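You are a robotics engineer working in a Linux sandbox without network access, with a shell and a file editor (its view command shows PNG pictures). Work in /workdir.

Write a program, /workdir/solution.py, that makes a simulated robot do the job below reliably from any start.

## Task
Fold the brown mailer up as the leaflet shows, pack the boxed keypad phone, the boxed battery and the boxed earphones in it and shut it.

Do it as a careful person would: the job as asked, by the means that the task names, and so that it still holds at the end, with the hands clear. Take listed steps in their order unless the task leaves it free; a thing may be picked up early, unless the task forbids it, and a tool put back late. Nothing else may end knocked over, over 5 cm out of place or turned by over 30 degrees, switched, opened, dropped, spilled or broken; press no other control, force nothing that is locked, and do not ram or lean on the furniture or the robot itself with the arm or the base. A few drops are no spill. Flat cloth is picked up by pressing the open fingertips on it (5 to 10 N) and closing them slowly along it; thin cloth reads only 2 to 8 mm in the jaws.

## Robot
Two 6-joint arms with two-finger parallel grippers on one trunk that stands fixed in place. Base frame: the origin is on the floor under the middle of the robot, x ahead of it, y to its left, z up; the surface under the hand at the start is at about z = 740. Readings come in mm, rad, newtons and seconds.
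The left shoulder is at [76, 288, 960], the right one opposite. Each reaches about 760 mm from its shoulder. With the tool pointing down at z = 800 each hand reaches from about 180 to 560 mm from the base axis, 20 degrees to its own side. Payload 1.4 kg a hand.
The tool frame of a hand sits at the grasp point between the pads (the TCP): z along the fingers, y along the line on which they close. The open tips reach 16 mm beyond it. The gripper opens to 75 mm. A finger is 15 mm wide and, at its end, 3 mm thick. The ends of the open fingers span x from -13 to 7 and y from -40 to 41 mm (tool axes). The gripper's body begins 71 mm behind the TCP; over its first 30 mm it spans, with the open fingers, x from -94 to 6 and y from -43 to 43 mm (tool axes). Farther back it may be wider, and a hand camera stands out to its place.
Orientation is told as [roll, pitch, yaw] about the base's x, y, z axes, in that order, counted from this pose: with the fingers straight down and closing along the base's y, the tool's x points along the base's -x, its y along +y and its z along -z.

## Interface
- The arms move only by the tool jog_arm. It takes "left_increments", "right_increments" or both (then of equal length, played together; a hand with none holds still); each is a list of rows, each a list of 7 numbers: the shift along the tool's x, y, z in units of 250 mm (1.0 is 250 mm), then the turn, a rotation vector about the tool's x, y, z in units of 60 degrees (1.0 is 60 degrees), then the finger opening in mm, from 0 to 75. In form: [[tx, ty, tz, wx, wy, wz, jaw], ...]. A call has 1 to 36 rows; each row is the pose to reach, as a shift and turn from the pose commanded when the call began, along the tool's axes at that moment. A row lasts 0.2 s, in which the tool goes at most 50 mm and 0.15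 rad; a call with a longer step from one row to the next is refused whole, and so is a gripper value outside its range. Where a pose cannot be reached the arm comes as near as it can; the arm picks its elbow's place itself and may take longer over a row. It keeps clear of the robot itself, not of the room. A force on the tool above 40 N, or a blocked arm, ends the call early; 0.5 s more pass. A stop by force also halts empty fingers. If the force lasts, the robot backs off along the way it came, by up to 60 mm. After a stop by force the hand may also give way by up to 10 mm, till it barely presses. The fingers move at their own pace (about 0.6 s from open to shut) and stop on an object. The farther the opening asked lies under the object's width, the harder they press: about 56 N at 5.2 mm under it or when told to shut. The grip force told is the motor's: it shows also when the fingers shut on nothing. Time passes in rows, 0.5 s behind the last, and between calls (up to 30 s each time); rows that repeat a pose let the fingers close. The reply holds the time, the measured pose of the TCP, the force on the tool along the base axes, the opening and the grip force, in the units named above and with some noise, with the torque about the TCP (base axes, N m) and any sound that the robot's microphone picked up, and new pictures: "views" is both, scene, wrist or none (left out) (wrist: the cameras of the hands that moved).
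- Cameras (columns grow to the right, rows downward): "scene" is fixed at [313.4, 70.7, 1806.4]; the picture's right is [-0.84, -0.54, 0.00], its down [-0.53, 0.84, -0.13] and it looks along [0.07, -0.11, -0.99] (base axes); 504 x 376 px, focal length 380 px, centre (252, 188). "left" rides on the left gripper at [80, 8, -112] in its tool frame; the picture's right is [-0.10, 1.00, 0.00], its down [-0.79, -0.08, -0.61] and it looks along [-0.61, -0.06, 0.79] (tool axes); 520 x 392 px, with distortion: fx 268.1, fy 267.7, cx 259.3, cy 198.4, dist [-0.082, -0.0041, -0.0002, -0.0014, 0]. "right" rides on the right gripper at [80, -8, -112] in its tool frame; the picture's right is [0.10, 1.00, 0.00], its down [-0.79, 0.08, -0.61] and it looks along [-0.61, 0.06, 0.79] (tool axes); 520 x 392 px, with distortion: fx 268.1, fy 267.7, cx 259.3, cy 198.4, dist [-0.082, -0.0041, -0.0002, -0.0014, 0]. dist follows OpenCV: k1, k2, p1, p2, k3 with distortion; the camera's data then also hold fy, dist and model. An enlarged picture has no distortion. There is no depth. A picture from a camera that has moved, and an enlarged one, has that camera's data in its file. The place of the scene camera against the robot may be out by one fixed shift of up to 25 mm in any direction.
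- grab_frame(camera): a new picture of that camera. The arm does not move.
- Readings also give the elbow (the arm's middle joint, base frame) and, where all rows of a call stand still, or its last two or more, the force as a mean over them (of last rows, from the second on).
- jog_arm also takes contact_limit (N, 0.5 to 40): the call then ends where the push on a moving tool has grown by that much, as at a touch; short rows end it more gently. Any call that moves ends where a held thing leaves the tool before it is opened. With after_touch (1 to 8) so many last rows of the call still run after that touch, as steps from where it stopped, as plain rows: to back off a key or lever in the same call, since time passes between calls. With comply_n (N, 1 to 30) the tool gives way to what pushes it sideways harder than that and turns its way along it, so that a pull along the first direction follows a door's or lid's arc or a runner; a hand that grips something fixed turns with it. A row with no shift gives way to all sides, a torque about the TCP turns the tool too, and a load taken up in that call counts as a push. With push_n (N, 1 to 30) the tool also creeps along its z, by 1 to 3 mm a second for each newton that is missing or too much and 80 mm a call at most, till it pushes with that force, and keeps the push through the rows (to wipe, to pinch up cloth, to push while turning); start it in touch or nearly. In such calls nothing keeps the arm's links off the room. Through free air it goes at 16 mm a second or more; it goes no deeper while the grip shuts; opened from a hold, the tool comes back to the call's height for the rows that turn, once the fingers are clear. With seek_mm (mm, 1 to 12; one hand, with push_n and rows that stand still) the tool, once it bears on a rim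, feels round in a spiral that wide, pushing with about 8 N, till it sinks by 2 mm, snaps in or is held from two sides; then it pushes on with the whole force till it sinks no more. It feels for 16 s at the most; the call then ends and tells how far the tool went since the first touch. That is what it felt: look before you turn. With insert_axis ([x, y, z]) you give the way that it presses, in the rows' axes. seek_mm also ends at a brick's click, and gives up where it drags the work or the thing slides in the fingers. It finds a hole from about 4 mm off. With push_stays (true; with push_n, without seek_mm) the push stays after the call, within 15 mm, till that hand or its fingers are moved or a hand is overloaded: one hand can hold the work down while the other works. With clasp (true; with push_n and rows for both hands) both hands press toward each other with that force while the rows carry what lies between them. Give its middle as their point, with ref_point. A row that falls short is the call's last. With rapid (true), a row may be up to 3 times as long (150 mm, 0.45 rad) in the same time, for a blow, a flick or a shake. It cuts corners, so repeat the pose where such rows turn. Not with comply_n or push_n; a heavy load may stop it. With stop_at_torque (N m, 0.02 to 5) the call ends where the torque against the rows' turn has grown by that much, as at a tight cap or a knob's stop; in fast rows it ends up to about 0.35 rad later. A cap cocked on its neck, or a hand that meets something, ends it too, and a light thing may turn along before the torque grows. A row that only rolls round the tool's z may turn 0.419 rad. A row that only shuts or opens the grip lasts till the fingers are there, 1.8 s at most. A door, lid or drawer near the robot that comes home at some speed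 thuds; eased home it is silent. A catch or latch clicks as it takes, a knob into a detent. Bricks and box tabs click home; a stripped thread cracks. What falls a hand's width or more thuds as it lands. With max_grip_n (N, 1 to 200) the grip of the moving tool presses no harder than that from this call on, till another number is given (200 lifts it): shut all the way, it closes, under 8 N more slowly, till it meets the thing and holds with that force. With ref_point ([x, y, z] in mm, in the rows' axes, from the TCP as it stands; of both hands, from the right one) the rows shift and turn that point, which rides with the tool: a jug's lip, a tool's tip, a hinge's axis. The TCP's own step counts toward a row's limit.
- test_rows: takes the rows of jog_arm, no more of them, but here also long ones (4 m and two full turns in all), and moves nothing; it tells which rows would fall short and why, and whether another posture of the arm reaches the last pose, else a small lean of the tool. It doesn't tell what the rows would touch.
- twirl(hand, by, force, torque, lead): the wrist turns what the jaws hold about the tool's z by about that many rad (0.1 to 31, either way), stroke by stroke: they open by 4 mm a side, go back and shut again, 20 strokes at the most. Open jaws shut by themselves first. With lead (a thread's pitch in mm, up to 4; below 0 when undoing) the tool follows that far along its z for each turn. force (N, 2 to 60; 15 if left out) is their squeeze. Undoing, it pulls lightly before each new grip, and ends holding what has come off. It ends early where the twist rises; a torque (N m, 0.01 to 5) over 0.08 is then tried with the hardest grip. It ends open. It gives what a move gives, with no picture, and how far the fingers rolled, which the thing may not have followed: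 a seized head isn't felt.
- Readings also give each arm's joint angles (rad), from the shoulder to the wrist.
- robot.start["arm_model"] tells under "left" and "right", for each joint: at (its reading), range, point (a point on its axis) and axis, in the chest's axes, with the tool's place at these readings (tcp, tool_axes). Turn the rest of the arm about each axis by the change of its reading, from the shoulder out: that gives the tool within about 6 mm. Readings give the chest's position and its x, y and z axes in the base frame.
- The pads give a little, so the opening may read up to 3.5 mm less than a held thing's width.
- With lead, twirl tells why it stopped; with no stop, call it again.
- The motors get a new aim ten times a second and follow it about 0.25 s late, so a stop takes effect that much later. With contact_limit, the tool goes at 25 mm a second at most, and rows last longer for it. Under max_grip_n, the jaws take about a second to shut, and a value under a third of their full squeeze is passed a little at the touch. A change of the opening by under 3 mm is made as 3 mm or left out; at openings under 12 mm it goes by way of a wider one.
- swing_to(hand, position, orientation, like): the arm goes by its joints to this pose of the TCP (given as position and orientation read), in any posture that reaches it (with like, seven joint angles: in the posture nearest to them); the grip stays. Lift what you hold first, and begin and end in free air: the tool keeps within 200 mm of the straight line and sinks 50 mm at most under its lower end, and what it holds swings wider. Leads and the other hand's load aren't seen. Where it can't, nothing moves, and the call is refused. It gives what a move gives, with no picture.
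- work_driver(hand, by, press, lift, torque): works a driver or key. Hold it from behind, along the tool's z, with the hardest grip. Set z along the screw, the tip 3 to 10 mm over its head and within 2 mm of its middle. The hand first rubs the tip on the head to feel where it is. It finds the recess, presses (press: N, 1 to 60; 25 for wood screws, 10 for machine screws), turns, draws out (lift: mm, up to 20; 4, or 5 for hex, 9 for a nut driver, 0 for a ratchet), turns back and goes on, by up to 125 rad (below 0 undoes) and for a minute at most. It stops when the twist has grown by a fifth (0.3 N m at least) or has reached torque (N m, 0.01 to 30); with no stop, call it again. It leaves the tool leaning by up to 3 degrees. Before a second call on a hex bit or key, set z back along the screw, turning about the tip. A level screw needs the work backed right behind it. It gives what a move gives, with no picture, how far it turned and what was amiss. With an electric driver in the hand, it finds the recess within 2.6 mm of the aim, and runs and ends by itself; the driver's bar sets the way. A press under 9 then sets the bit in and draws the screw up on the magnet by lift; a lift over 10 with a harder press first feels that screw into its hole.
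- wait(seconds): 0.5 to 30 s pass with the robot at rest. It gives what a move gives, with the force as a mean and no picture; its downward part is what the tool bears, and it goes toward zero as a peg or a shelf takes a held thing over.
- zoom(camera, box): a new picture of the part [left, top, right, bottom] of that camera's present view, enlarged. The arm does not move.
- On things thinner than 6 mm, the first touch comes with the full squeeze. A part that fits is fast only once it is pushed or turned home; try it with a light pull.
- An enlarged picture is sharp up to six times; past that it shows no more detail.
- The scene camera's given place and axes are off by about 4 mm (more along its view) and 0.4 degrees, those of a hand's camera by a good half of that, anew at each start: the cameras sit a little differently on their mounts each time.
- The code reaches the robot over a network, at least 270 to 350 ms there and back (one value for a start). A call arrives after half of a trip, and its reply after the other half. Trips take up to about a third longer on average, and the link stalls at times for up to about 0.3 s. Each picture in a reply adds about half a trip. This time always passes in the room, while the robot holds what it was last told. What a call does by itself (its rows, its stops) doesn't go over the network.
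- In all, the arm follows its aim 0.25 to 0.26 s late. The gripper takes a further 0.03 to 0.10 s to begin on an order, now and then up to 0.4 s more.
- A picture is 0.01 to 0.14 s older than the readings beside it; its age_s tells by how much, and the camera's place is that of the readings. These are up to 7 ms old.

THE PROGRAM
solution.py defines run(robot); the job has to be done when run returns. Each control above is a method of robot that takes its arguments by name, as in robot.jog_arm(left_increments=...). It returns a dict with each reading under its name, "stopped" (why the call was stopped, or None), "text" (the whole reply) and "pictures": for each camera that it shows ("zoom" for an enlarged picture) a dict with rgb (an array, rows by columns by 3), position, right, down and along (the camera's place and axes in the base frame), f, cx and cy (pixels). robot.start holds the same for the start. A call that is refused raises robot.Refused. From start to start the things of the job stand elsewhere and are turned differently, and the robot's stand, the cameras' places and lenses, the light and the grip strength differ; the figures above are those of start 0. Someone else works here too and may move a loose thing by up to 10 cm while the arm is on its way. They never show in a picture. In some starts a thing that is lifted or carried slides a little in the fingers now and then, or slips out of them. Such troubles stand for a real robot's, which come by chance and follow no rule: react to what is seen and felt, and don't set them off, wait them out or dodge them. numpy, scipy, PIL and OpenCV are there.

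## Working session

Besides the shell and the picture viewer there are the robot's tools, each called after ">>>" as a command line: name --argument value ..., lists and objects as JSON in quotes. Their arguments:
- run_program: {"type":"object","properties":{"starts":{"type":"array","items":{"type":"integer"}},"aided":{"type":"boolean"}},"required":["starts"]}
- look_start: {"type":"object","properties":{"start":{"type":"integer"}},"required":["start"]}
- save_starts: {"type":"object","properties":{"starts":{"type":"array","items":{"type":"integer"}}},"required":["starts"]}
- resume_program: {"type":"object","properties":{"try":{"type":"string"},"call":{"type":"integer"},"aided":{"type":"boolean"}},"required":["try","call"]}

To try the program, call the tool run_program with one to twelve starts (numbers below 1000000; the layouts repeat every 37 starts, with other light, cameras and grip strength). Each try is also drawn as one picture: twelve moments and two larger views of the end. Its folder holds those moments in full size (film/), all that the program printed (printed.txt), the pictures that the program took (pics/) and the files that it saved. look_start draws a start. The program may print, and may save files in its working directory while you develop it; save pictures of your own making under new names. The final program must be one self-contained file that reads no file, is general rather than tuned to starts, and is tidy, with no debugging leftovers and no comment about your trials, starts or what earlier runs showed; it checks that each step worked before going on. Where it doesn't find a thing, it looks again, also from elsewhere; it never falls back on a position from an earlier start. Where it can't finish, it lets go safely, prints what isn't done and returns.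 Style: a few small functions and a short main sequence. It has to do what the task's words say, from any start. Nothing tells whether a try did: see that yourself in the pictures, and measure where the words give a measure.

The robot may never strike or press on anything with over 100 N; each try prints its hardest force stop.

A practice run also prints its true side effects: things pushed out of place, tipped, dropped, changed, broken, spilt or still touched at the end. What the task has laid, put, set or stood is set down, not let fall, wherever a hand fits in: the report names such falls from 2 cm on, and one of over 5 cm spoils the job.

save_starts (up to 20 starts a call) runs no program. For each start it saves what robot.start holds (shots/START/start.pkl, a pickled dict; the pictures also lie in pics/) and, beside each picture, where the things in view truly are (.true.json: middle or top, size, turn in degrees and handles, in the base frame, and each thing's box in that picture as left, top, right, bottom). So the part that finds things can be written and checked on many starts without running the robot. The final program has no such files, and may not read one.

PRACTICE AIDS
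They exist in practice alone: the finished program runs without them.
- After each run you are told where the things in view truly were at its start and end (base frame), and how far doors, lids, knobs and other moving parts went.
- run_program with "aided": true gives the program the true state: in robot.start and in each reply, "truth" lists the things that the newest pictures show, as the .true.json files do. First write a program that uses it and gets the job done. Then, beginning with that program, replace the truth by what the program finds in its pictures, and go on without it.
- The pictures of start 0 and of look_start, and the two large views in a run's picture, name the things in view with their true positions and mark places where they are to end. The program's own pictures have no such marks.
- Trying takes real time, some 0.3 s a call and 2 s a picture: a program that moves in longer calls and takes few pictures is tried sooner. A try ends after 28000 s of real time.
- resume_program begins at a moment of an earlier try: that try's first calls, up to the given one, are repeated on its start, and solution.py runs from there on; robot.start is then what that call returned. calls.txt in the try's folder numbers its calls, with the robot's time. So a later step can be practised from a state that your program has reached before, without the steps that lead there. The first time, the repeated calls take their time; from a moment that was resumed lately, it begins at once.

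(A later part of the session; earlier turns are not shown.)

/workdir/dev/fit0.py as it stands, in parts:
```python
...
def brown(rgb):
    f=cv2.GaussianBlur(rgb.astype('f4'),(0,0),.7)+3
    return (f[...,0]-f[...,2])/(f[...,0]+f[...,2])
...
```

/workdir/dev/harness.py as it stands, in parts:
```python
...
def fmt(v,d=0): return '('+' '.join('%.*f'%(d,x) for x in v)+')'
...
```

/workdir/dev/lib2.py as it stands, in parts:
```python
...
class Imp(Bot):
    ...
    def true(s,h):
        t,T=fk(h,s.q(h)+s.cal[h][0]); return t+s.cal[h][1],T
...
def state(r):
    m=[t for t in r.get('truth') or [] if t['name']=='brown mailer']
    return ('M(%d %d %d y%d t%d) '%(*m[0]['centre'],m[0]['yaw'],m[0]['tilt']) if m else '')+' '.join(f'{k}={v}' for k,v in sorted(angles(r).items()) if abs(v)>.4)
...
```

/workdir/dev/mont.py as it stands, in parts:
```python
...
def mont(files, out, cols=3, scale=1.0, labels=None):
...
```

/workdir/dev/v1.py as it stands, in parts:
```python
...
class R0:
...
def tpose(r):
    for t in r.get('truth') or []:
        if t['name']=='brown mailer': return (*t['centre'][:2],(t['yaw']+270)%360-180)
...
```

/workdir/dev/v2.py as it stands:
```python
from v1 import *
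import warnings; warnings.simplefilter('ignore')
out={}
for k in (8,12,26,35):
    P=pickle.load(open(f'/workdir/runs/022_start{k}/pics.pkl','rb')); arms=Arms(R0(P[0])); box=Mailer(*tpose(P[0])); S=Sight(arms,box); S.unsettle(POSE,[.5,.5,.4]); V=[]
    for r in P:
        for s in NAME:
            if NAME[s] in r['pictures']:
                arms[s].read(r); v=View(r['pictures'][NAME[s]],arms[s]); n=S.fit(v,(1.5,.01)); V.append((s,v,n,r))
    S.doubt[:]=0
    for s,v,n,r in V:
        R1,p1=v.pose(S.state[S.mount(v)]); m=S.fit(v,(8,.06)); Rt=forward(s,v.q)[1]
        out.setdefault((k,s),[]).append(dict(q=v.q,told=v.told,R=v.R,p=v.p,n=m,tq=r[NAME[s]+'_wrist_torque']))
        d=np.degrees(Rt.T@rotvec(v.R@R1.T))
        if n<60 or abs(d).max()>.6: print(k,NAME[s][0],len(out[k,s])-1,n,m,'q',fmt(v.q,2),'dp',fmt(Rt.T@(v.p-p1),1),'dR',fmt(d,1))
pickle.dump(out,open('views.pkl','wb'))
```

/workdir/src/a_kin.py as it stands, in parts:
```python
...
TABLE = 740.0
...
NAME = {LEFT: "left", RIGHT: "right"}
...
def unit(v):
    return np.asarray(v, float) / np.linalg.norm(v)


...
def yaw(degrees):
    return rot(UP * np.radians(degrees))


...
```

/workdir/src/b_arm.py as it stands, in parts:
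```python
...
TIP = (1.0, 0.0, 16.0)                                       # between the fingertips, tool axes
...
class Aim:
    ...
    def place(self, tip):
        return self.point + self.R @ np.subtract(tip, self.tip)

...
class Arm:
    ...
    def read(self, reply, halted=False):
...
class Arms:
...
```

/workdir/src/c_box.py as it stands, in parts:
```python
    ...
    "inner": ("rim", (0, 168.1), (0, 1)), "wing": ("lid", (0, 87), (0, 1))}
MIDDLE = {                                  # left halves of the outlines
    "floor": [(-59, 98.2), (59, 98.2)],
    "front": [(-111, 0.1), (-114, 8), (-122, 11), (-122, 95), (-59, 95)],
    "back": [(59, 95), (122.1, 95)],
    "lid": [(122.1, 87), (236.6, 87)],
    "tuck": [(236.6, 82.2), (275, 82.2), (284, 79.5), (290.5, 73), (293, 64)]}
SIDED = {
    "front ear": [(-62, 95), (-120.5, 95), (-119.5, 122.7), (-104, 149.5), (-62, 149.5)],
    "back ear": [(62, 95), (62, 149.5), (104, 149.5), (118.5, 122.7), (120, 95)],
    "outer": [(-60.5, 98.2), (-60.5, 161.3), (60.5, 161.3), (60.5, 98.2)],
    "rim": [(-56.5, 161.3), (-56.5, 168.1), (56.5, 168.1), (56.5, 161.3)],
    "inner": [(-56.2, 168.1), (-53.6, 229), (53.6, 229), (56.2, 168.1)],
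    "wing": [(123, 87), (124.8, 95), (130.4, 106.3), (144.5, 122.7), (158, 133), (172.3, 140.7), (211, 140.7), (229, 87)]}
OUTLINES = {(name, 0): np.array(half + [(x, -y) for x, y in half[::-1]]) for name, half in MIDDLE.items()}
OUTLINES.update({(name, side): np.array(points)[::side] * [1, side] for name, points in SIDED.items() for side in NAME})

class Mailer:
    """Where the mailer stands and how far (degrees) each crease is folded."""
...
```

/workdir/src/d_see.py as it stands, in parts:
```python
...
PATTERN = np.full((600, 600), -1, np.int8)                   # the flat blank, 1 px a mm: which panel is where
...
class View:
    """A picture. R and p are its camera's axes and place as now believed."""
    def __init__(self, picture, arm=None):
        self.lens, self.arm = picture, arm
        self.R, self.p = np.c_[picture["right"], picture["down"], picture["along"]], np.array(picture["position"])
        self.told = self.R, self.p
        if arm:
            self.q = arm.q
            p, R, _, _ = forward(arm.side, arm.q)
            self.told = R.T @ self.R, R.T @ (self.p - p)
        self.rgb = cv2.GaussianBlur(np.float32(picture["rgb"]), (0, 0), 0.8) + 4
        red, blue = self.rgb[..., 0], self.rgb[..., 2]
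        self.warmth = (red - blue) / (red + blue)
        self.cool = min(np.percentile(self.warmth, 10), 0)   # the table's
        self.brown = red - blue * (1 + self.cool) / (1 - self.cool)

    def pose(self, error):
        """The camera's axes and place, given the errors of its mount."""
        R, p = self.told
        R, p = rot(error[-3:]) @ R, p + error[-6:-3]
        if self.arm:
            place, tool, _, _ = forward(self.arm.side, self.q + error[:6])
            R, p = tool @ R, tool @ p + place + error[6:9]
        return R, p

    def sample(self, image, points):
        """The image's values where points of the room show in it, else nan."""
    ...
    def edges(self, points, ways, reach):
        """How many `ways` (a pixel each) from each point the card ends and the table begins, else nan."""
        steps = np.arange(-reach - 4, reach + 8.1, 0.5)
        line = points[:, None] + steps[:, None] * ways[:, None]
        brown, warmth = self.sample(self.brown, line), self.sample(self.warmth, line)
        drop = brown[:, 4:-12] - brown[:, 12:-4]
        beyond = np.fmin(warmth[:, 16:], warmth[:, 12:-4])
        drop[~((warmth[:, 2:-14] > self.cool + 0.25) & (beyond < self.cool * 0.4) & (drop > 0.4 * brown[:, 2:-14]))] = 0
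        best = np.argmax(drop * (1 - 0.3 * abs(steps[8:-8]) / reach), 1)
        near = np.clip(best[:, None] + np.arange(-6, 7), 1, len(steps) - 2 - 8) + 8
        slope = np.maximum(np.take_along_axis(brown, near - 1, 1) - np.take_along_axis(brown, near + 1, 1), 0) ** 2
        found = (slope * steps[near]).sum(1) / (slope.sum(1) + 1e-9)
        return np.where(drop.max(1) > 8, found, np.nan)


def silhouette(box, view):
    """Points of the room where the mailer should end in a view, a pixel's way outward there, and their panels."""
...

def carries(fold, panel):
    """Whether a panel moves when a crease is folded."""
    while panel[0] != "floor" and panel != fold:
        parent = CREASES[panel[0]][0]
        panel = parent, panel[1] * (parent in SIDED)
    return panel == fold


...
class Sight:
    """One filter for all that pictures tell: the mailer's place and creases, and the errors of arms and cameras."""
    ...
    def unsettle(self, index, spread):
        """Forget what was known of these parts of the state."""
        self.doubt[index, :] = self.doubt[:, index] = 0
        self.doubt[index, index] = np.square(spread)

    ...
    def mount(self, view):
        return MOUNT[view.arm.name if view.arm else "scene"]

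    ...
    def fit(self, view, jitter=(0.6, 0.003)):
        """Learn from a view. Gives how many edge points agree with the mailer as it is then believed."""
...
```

View /workdir/dev/a.png

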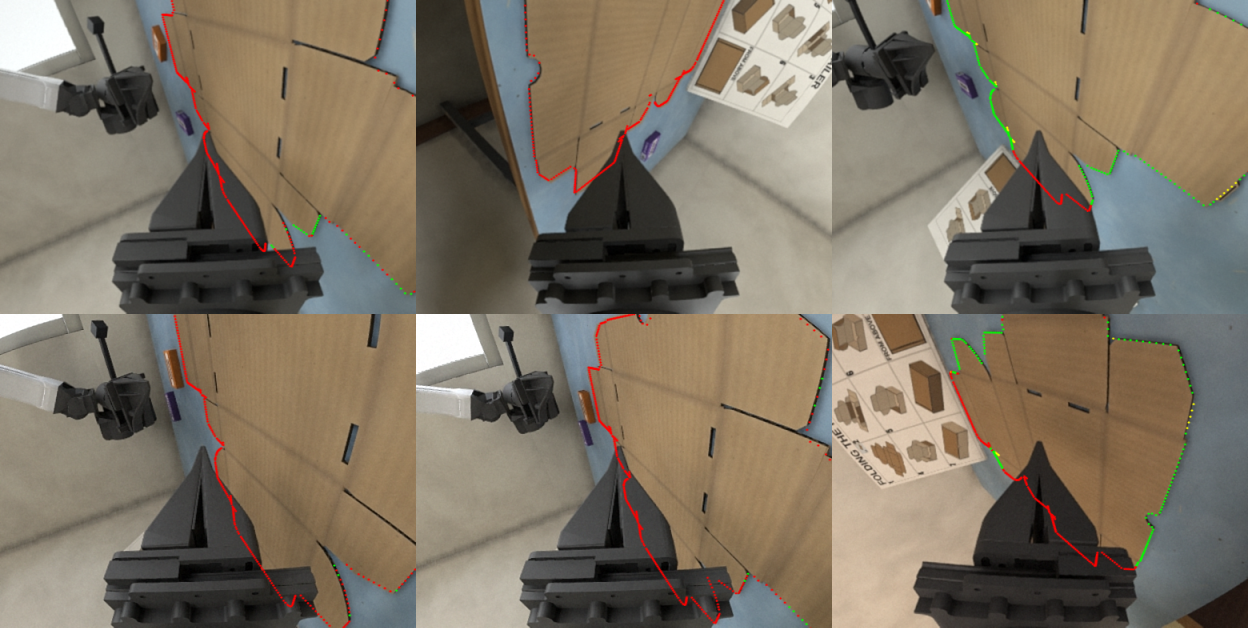

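```bash
cd /workdir; python - <<'EOF'
s=open('src/d_see.py').read()
a=s.index("        self.warmth = (red - blue)"); b=s.index("    def pose(self, error)")
s=s[:a]+"        self.warmth, self.brown = np.log(red / blue), red - 0.85 * blue\n\n"+s[b:]
a=s.index("        beyond = np.fmin"); b=s.index("        best = np.argmax")
s=s[:a]+"""        inside, beyond = warmth[:, 2:-14], np.minimum(warmth[:, 16:], warmth[:, 12:-4])
        drop[~((inside > 0.25) & (inside - beyond > 0.42) & (drop > 0.4 * brown[:, 2:-14]))] = 0
"""+s[b:]
s=s.replace("steps = np.arange(-reach - 4, reach + 8.1, 0.5)","steps = np.arange(-reach - 4, reach + 4.1, 0.5)")
s=s.replace("drop = brown[:, 4:-12] - brown[:, 12:-4]","drop = brown[:, 4:-12] - brown[:, 12:-4]")
s=s.replace("near = np.clip(best[:, None] + np.arange(-6, 7), 1, len(steps) - 2 - 8) + 8","near = best[:, None] + np.arange(3, 14)")
open('src/d_see.py','w').write(s)
EOF
cd dev; python v1.py 2>&1 | grep -v '^\[4\|^\[3' | cut -c1-600; python v2.py
```

```text
8 2s l181/406:0.11 r217/396:0.08 l217/411:0.13 r222/404:0.11 l192/415:0.11 r206/406:0.12 l199/420:0.14 r181/409:0.13 l175/425:0.16 r156/412:0.15 l190/423:0.13 r182/402:0.12 l182/409:0.12 r207/404:0.11 l249/405:0.13 r284/401:0.09 l265/412:0.10 r242/405:0.14 l208/415:0.18 r243/408:0.11 l198/416:0.12 r194/405:0.07 l203/412:0.10 r210/410:0.11 l225/409:0.13 r167/400:0.09 l163/410:0.12 l174/409:0.11 l240/409:0.13 l160/410:0.11 l188/408:0.09 r184/410:0.10 r150/410:0.10 r242/407:0.15 r149/407:0.08 r221/406:0.11
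24.983942592456373
[  0.61  -0.13   0.25  -3.64   0.47   0.91 -12.01   2.15   1.36   0.56   1.4   -1.29  -0.07  -0.15  -0.11]
[-0.62 -0.08  0.39 -0.63 -0.95 -0.98 -2.36  0.78  1.3  -2.88  0.73 -0.64 -0.17 -0.16 -0.06]
12 2s l187/403:0.08 r227/404:0.16 l293/407:0.12 r237/404:0.15 l190/413:0.12 r178/413:0.19 l153/419:0.12 r149/423:0.13 l128/416:0.14 r175/422:0.15 l129/413:0.15 r216/411:0.13 l165/407:0.14 r182/409:0.10 l259/405:0.15 r214/405:0.14 l283/408:0.19 r316/413:0.12 l190/415:0.13 r294/418:0.16 l124/409:0.10 r170/408:0.12 l177/412:0.12 r126/411:0.14 l283/404:0.10 r238/402:0.13 l173/409:0.12 l165/409:0.12 l178/410:0.16 l146/410:0.15 l180/411:0.13 r261/413:0.21 r244/407:0.16 r190/410:0.14 r171/412:0.08 r201/410:0.21
1.9305070769735404
[ 0.   -0.04  0.13 -0.    0.16 -1.59 -0.44 -0.69  0.06  1.06  2.31  0.42  0.2  -0.1  -0.11]
[-0.04  0.06 -0.26  1.16  0.12  1.09  2.84 -0.45 -1.36 -2.22  1.17  0.79  0.09 -0.15 -0.04]
26 2s l236/399:0.12 r237/404:0.12 l278/403:0.13 r245/406:0.12 l186/408:0.19 r165/413:0.14 l179/412:0.10 r180/415:0.14 l150/412:0.11 r174/417:0.14 l218/405:0.16 r217/408:0.14 l222/403:0.20 r232/408:0.19 l280/402:0.17 r257/406:0.16 l287/409:0.15 r294/410:0.12 l247/414:0.15 r232/417:0.11 l224/406:0.16 r235/407:0.20 l185/412:0.19 r182/412:0.16 l263/399:0.14 r194/403:0.11 l192/409:0.11 l167/405:0.12 l290/408:0.15 l164/406:0.14 l248/409:0.14 r200/411:0.11 r154/408:0.13 r294/408:0.13 r163/408:0.15 r221/408:0.15
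-4.152795197726166
[  1.06  -0.56   0.27  -4.31   1.87  -0.58 -16.73   0.91   0.44   0.88   0.31  -2.12  -0.01  -0.13  -0.  ]
[ 0.05 -0.24  0.24  2.15  1.62 -0.36  6.97  4.8  -1.63 -1.21  1.27 -0.9  -0.07 -0.14 -0.08]
35 2s l240/403:0.11 r254/405:0.10 l264/407:0.15 r269/408:0.13 l184/415:0.12 r161/416:0.12 l171/421:0.11 r151/419:0.14 l166/423:0.10 r144/421:0.14 l188/410:0.12 r177/418:0.15 l204/410:0.14 r197/408:0.14 l243/406:0.10 r237/406:0.11 l276/409:0.10 r275/410:0.10 l301/418:0.10 r286/418:0.11 l240/413:0.10 r209/414:0.09 l162/413:0.09 r165/416:0.12 l240/405:0.12 r243/406:0.12 l192/411:0.10 l212/410:0.11 l188/411:0.13 l149/411:0.07 l165/411:0.10 r166/410:0.09 r192/409:0.09 r205/410:0.13 r154/416:0.13 r162/409:0.11
-6.033346469574052
[ 0.09 -0.    0.28 -0.01  0.07 -2.65  1.65 -1.37  1.03 -1.45  1.7   1.16 -0.08 -0.19 -0.05]
[-0.03 -0.11  0.3   0.58  0.52  1.58  3.38 -0.51  0.39  1.05  0.86 -0.16  0.02 -0.17 -0.02]
26 l 14 167 170 q (0.79 0.95 0.77 1.43 1.57 -0.78) dp (-2.6 0.7 -2.7) dR (-0.9 -0.7 -0.0)
```

```bash
cd /workdir/dev; cat > v3.py <<'EOF'
from v1 import *
import warnings; warnings.simplefilter('ignore')
for k in (8,12,26,35):
    P=pickle.load(open(f'/workdir/runs/022_start{k}/pics.pkl','rb')); 
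    def cal(use,jit):
        arms=Arms(R0(P[0])); box=Mailer(*(np.array(tpose(P[0]))+[8,-8,1])); S=Sight(arms,box); V=[]; c={1:0,-1:0}
        for r in P:
            for s in NAME:
                if NAME[s] in r['pictures']:
                    arms[s].read(r); v=View(r['pictures'][NAME[s]],arms[s]); V.append((s,v))
                    if use is None or c[s] in use: S.fit(v,jit)
                    c[s]+=1
        return arms,box,S,V
    def tips(arms,box,V):
        o=[]
        for s,v in V:
            arms[s].q=v.q; p,R=arms[s].pose(); o.append(yaw(-box.heading)@(p+R@TIP-box.place))
        return np.array(o)
    arms,box,S,V=cal(None,(.6,.003)); T0=tips(arms,box,V); print(k,tpose(P[0]),box.place[:2],round(box.heading,2))
    S.doubt[:]=0; E=[]
    for s,v in V:
        R1,p1=v.pose(S.state[S.mount(v)]); S.fit(v,(3,.02)); arms[s].q=v.q; p,R=arms[s].pose(); t=p+R@TIP
        E.append(v.R@R1.T@(t-p1)+v.p-t)
    E=np.array(E); print(' view-vs-model tip rms',E.std(0),'max',abs(E).max(0))
    for use in ((0,2,3,9),(0,2,3,6,9,10,11)):
        a,b,_,_=cal(use,(.6,.003)); D=tips(a,b,V)-T0; print(' ',use,'rms',np.sqrt((D**2).mean(0)),'max',abs(D).max(0))
EOF
python v3.py
```

```text
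8 (425.0, -10.0, 25.0) [432.55 -13.32] 24.78
 view-vs-model tip rms [0.88 0.95 1.05] max [1.88 1.74 2.33]
  (0, 2, 3, 9) rms [0.87 1.56 0.96] max [1.94 3.94 1.76]
  (0, 2, 3, 6, 9, 10, 11) rms [0.36 0.54 0.66] max [0.77 0.91 1.05]
12 (401.0, 78.0, 2.0) [400.69  76.76] 1.67
 view-vs-model tip rms [0.78 0.85 0.73] max [1.79 1.51 1.52]
  (0, 2, 3, 9) rms [0.46 1.29 0.59] max [1.35 2.25 1.5 ]
  (0, 2, 3, 6, 9, 10, 11) rms [0.28 0.41 0.6 ] max [0.67 0.86 1.11]
26 (440.0, 18.0, -4.0) [445.77   6.93] -5.36
 view-vs-model tip rms [1.02 1.1  1.06] max [2.7  4.41 4.08]
  (0, 2, 3, 9) rms [1.05 1.4  0.27] max [2.02 1.95 0.64]
  (0, 2, 3, 6, 9, 10, 11) rms [0.44 0.55 0.61] max [1.09 0.93 0.92]
35 (353.0, -22.0, -6.0) [350.9  -22.59] -6.27
 view-vs-model tip rms [0.84 0.87 0.98] max [1.69 1.82 2.35]
  (0, 2, 3, 9) rms [0.54 1.71 0.62] max [1.4  3.18 1.21]
  (0, 2, 3, 6, 9, 10, 11) rms [0.23 0.47 0.48] max [0.57 0.76 0.88]
```

```bash
cd /workdir/dev; cat > v4.py <<'EOF'
from v1 import *
import warnings; warnings.simplefilter('ignore')
D={}
for k in (8,12,26,35):
    P=pickle.load(open(f'/workdir/runs/022_start{k}/pics.pkl','rb')); arms=Arms(R0(P[0])); box=Mailer(*tpose(P[0])); S=Sight(arms,box); V=[]
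    for r in P:
        for s in NAME:
            if NAME[s] in r['pictures']: arms[s].read(r); v=View(r['pictures'][NAME[s]],arms[s]); V.append(v); S.fit(v)
    S.doubt[:]=0
    for v in V:
        S.fit(v); X,W,O=silhouette(box,v); m=v.edges(X,W,3); L=(X-box.place)@yaw(box.heading)
        for x,w,o,e,xw in zip(L,W,O,m,X):
            if abs(e)<2.5:
                B,N=BORDERS[o]; i=np.linalg.norm(B[:,:2]-x[:2],axis=1).argmin(); n=yaw(box.heading)@N[i]; c=n@unit(w); el=n@unit(v.p-xw)
                if c>.6: D.setdefault((PANELS[o][0],round(B[i,0]/25)*25,round(abs(B[i,1])/40)*40,round(np.degrees(np.arctan2(N[i,1]*np.sign(B[i,1]),N[i,0])))),[]).append((e*np.linalg.norm(w)/c,el))
print(' | '.join('%s %d,%d n%d: %.1f %.1f'%(*k,np.median(np.array(v)[np.array(v)[:,1]<0,0]),np.median(np.array(v)[np.array(v)[:,1]>.25,0])) for k,v in sorted(D.items()) if len(v)>60))
EOF
python v4.py
```

```text
back 125,80 n90: 1.1 nan | back ear 75,160 n90: 0.1 0.1 | back ear 100,120 n28: 0.2 nan | back ear 100,160 n28: 0.1 nan | back ear 100,160 n90: 0.1 0.1 | back ear 125,120 n3: -0.4 nan | back ear 125,120 n28: 0.2 nan | front -125,0 n-180: 0.0 0.0 | front -125,0 n-159: 0.1 0.0 | front -125,0 n-111: 0.0 -0.1 | front -125,0 n180: -0.0 0.1 | front -125,40 n-180: 0.1 0.1 | front -125,40 n180: 0.0 0.1 | front -125,80 n-180: 0.0 0.1 | front -125,80 n180: -0.0 0.2 | front -100,0 n-159: -0.1 -0.0 | front ear -125,120 n150: -0.2 -0.2 | front ear -125,120 n178: -0.8 -0.7 | front ear -100,120 n150: 0.0 -0.0 | front ear -100,160 n90: 0.2 0.1 | front ear -100,160 n150: 0.0 0.1 | front ear -75,160 n90: 0.1 0.1 | inner -50,160 n178: 0.1 0.3 | inner -50,200 n178: -0.0 0.1 | inner -50,240 n90: 0.1 -0.0 | inner -50,240 n178: -0.4 -0.1 | inner -25,240 n90: 1.5 0.8 | inner 0,240 n90: -0.2 -0.1 | inner 25,240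 n90: 1.6 1.5 | inner 50,160 n2: -0.1 nan | inner 50,200 n2: -0.1 0.1 | inner 50,240 n2: -0.3 nan | inner 50,240 n90: 0.0 0.2 | lid 225,80 n90: 1.0 0.6 | outer -50,160 n-180: 0.0 0.2 | outer -50,160 n90: 0.4 1.0 | outer -50,160 n180: -0.1 0.2 | outer 50,160 n0: -0.2 nan | outer 50,160 n90: 0.4 1.0 | rim -50,160 n-180: -0.1 0.1 | rim 50,160 n0: -0.3 nan | tuck 250,80 n90: 0.2 0.3 | tuck 275,80 n73: -0.9 -1.1 | tuck 275,80 n90: 0.0 0.1 | tuck 300,0 n0: -0.1 nan | tuck 300,40 n0: -0.2 nan | wing 125,120 n139: -0.3 0.2 | wing 125,120 n154: -0.6 -0.0 | wing 150,120 n118: -1.0 -0.6 | wing 150,120 n127: -0.9 -0.6 | wing 150,120 n139: -0.3 -0.1 | wing 175,120 n118: -0.6 -0.3 | wing 175,160 n90: -0.0 -0.0 | wing 200,160 n90: 0.0 0.0 | wing 225,80 n19: 0.6 nan | wing 225,120 n19: 0.2 nan
```

```bash
cd /workdir; python - <<'EOF'
s=open('src/c_box.py').read()
a=s.index("MIDDLE = {"); b=s.index("OUTLINES = {")
s=s[:a]+'''MIDDLE = {                                  # left halves of the outlines
    "floor": [(-59, 98.2), (59, 98.2)],
    "front": [(-111, 0.1), (-114, 8), (-122, 11), (-122, 95), (-59, 95)],
    "back": [(59, 95), (122.1, 95)],
    "lid": [(122.1, 87.8), (236.6, 87.8)],
    "tuck": [(236.6, 82.3), (272, 82.3), (283, 79), (290, 73), (293, 64)]}
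SIDED = {
    "front ear": [(-62, 95), (-119.5, 95), (-119, 122.7), (-104, 149.5), (-62, 149.5)],
    "back ear": [(62, 95), (62, 149.5), (104, 149.5), (119, 122.7), (119.5, 95)],
    "outer": [(-60.5, 98.2), (-60.5, 161.3), (60.5, 161.3), (60.5, 98.2)],
    "rim": [(-56.4, 161.3), (-56.4, 168.1), (56.4, 168.1), (56.4, 161.3)],
    "inner": [(-56.2, 168.1), (-53.5, 229), (-43, 229), (-41, 231), (-21, 231), (-19, 229),
              (19, 229), (21, 231), (41, 231), (43, 229), (53.5, 229), (56.2, 168.1)],
    "wing": [(123, 87), (125, 95), (131, 106), (145, 122.3), (158.5, 132.3), (172.6, 140.7), (211, 140.7), (229.7, 87)]}
'''+s[b:]
open('src/c_box.py','w').write(s)
s=open('src/d_see.py').read()
s=s.replace('''def carries(fold, panel):''','''GRID = np.stack(np.meshgrid(np.arange(-100, 1100, 4.0), np.arange(-900, 900, 4.0), [TABLE], indexing="ij"), -1)[:, :, 0]


def find_blank(view):
    """Place and heading at which a flat blank stands out best from the table in a view."""
    warmth = np.float32(np.clip(np.nan_to_num(view.sample(view.warmth, GRID)), -0.3, 0.7))
    around = np.stack(np.meshgrid(*[np.arange(-80, 81) * 4.0] * 2, [0], indexing="ij"), -1)[:, :, 0]
    best = (-np.inf,)
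    for heading in range(-180, 180, 3):
        x, y, _ = np.moveaxis(np.clip(around @ yaw(heading) + 300.5, 0, 599).astype(int), -1, 0)
        card = np.uint8(PATTERN[y, x] >= 0)
        inner, outer = card - cv2.erode(card, np.ones((15, 15))), cv2.dilate(card, np.ones((11, 11))) - card
        kernel = card / card.sum() + inner / inner.sum() - 2.0 * outer / outer.sum()
        score = cv2.filter2D(warmth, -1, np.float32(kernel))[60:220, 100:350]
        i, j = np.unravel_index(score.argmax(), score.shape)
        best = max(best, (score[i, j], *GRID[i + 60, j + 100, :2], heading))
    return best[1:]


def carries(fold, panel):''')
open('src/d_see.py','w').write(s)
EOF
cd dev; cat > v5.py <<'EOF'
from v1 import *
import warnings; warnings.simplefilter('ignore')
o=[];t=time.time()
for k in list(range(37))+[37,63,100,1000,54321,777777]:
    r=pickle.load(open(f'/workdir/shots/{k}/start.pkl','rb')); T=tpose({'truth':json.load(open(f'/workdir/shots/{k}/pics/000_scene.true.json'))['things']})
    v=View(r['pictures']['scene']); g=find_blank(v); arms=Arms(R0(r)); box=Mailer(*g); S=Sight(arms,box); n=[S.fit(v)]
    for s in NAME: n.append(S.fit(View(r['pictures'][NAME[s]],arms[s])))
    d=np.array(g)-T; e=np.r_[box.place[:2],box.heading]-T; d[2]=(d[2]+180)%360-180; e[2]=(e[2]+180)%360-180
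    o.append('%d:%s%s%s'%(k,fmt(d),fmt(e),fmt(n)))
print(' '.join(o),time.time()-t)
EOF
python v5.py
```

```text
0:(8 -1 -1)(4 -5 -1)(328 343 320) 1:(6 9 0)(1 -1 -0)(310 329 281) 2:(3 5 0)(2 -1 -0)(299 259 315) 3:(-8 -11 0)(-2 -1 0)(173 195 208) 4:(-5 -7 0)(0 -4 0)(245 267 244) 5:(8 12 1)(8 1 0)(197 200 235) 6:(9 -13 1)(-4 -0 0)(333 303 295) 7:(-1 -1 0)(-3 -6 0)(195 257 224) 8:(3 -2 2)(6 -1 0)(213 269 264) 9:(0 -6 2)(-1 0 1)(197 271 242) 10:(7 8 0)(-6 0 -0)(240 275 323) 11:(-1 -9 0)(2 1 -0)(215 286 303) 12:(7 -14 1)(1 -4 0)(335 333 310) 13:(2 20 1)(-10 4 1)(221 304 228) 14:(-2 -24 0)(-10 -7 -1)(327 276 296) 15:(3 -16 1)(1 0 0)(234 280 294) 16:(12 8 -1)(-0 2 -1)(244 317 185) 17:(5 -11 2)(-1 0 0)(262 311 304) 18:(7 -8 -1)(-4 0 -0)(323 312 336) 19:(7 -3 0)(10 2 -0)(261 260 226) 20:(3 -4 0)(-1 3 0)(288 307 313) 21:(-6 -9 -1)(-9 -0 -0)(266 297 329) 22:(-9 -6 2)(-1 -4 0)(254 302 209) 23:(-3 2 0)(-9 -0 -0)(243 219 242) 24:(-3 4 -1)(-3 2 0)(324 308 320) 25:(10 15 0)(-1 4 0)(267 105 264) 26:(-4 -10 1)(5 -4 0)(302 315 320) 27:(7 -16 -1)(-8 -2 0)(281 188 254) 28:(18 9 1)(-6 2 -0)(229 289 259) 29:(13 -36 1)(6 -3 0)(343 310 185) 30:(7 6 0)(-11 3 -0)(274 245 128) 31:(1 16 0)(-9 6 -0)(304 290 315) 32:(10 -2 0)(3 -0 -1)(267 316 329) 33:(-11 7 1)(-1 4 0)(221 272 251) 34:(11 -11 1)(-0 -4 1)(205 173 197) 35:(3 2 0)(-3 -5 -0)(223 330 245) 36:(6 10 -2)(-2 0 -1)(230 330 272) 37:(4 -5 -1)(1 -5 -0)(287 290 305) 63:(16 10 1)(7 -1 0)(277 314 280) 100:(12 6 1)(9 -1 0)(350 321 200) 1000:(10 1 0)(1 -2 -0)(288 307 283) 54321:(-4 8 1)(4 1 0)(260 207 186) 777777:(0 -1 -1)(2 -4 -1)(299 343 308) 47.304895639419556
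```

```bash
cd /workdir/dev; cat > v6.py <<'EOF'
from v1 import *
import warnings; warnings.simplefilter('ignore')
ims=[]; K=5.5
Gd=np.stack(np.meshgrid(np.arange(950,50,-K),np.arange(600,-650,-K),[TABLE],indexing='ij'),-1)[:,:,0]
pix=lambda P:np.int32(np.c_[(600-P[:,1])/K,(950-P[:,0])/K]*16)
for k in range(37):
    r=pickle.load(open(f'/workdir/shots/{k}/start.pkl','rb')); T=tpose({'truth':json.load(open(f'/workdir/shots/{k}/pics/000_scene.true.json'))['things']})
    v=View(r['pictures']['scene']); arms=Arms(R0(r)); box=Mailer(*T); S=Sight(arms,box); S.unsettle(POSE,[.5,.5,.5]); S.fit(v)
    im=np.nan_to_num(np.stack([v.sample(np.float32(v.lens['rgb'][...,c]),Gd) for c in (2,1,0)],-1)).astype('u1')
    m=np.uint8(PATTERN>=0); c=cv2.findContours(m,cv2.RETR_EXTERNAL,cv2.CHAIN_APPROX_SIMPLE)[0][0][:,0]-300.
    cv2.polylines(im,[pix(c+[400,0])],True,(0,255,255),1,16,4); ims.append(im)
mont(ims,'a.png',7,1,labels=list(range(37)))
EOF
python v6.py
```

```text
(no output)
```

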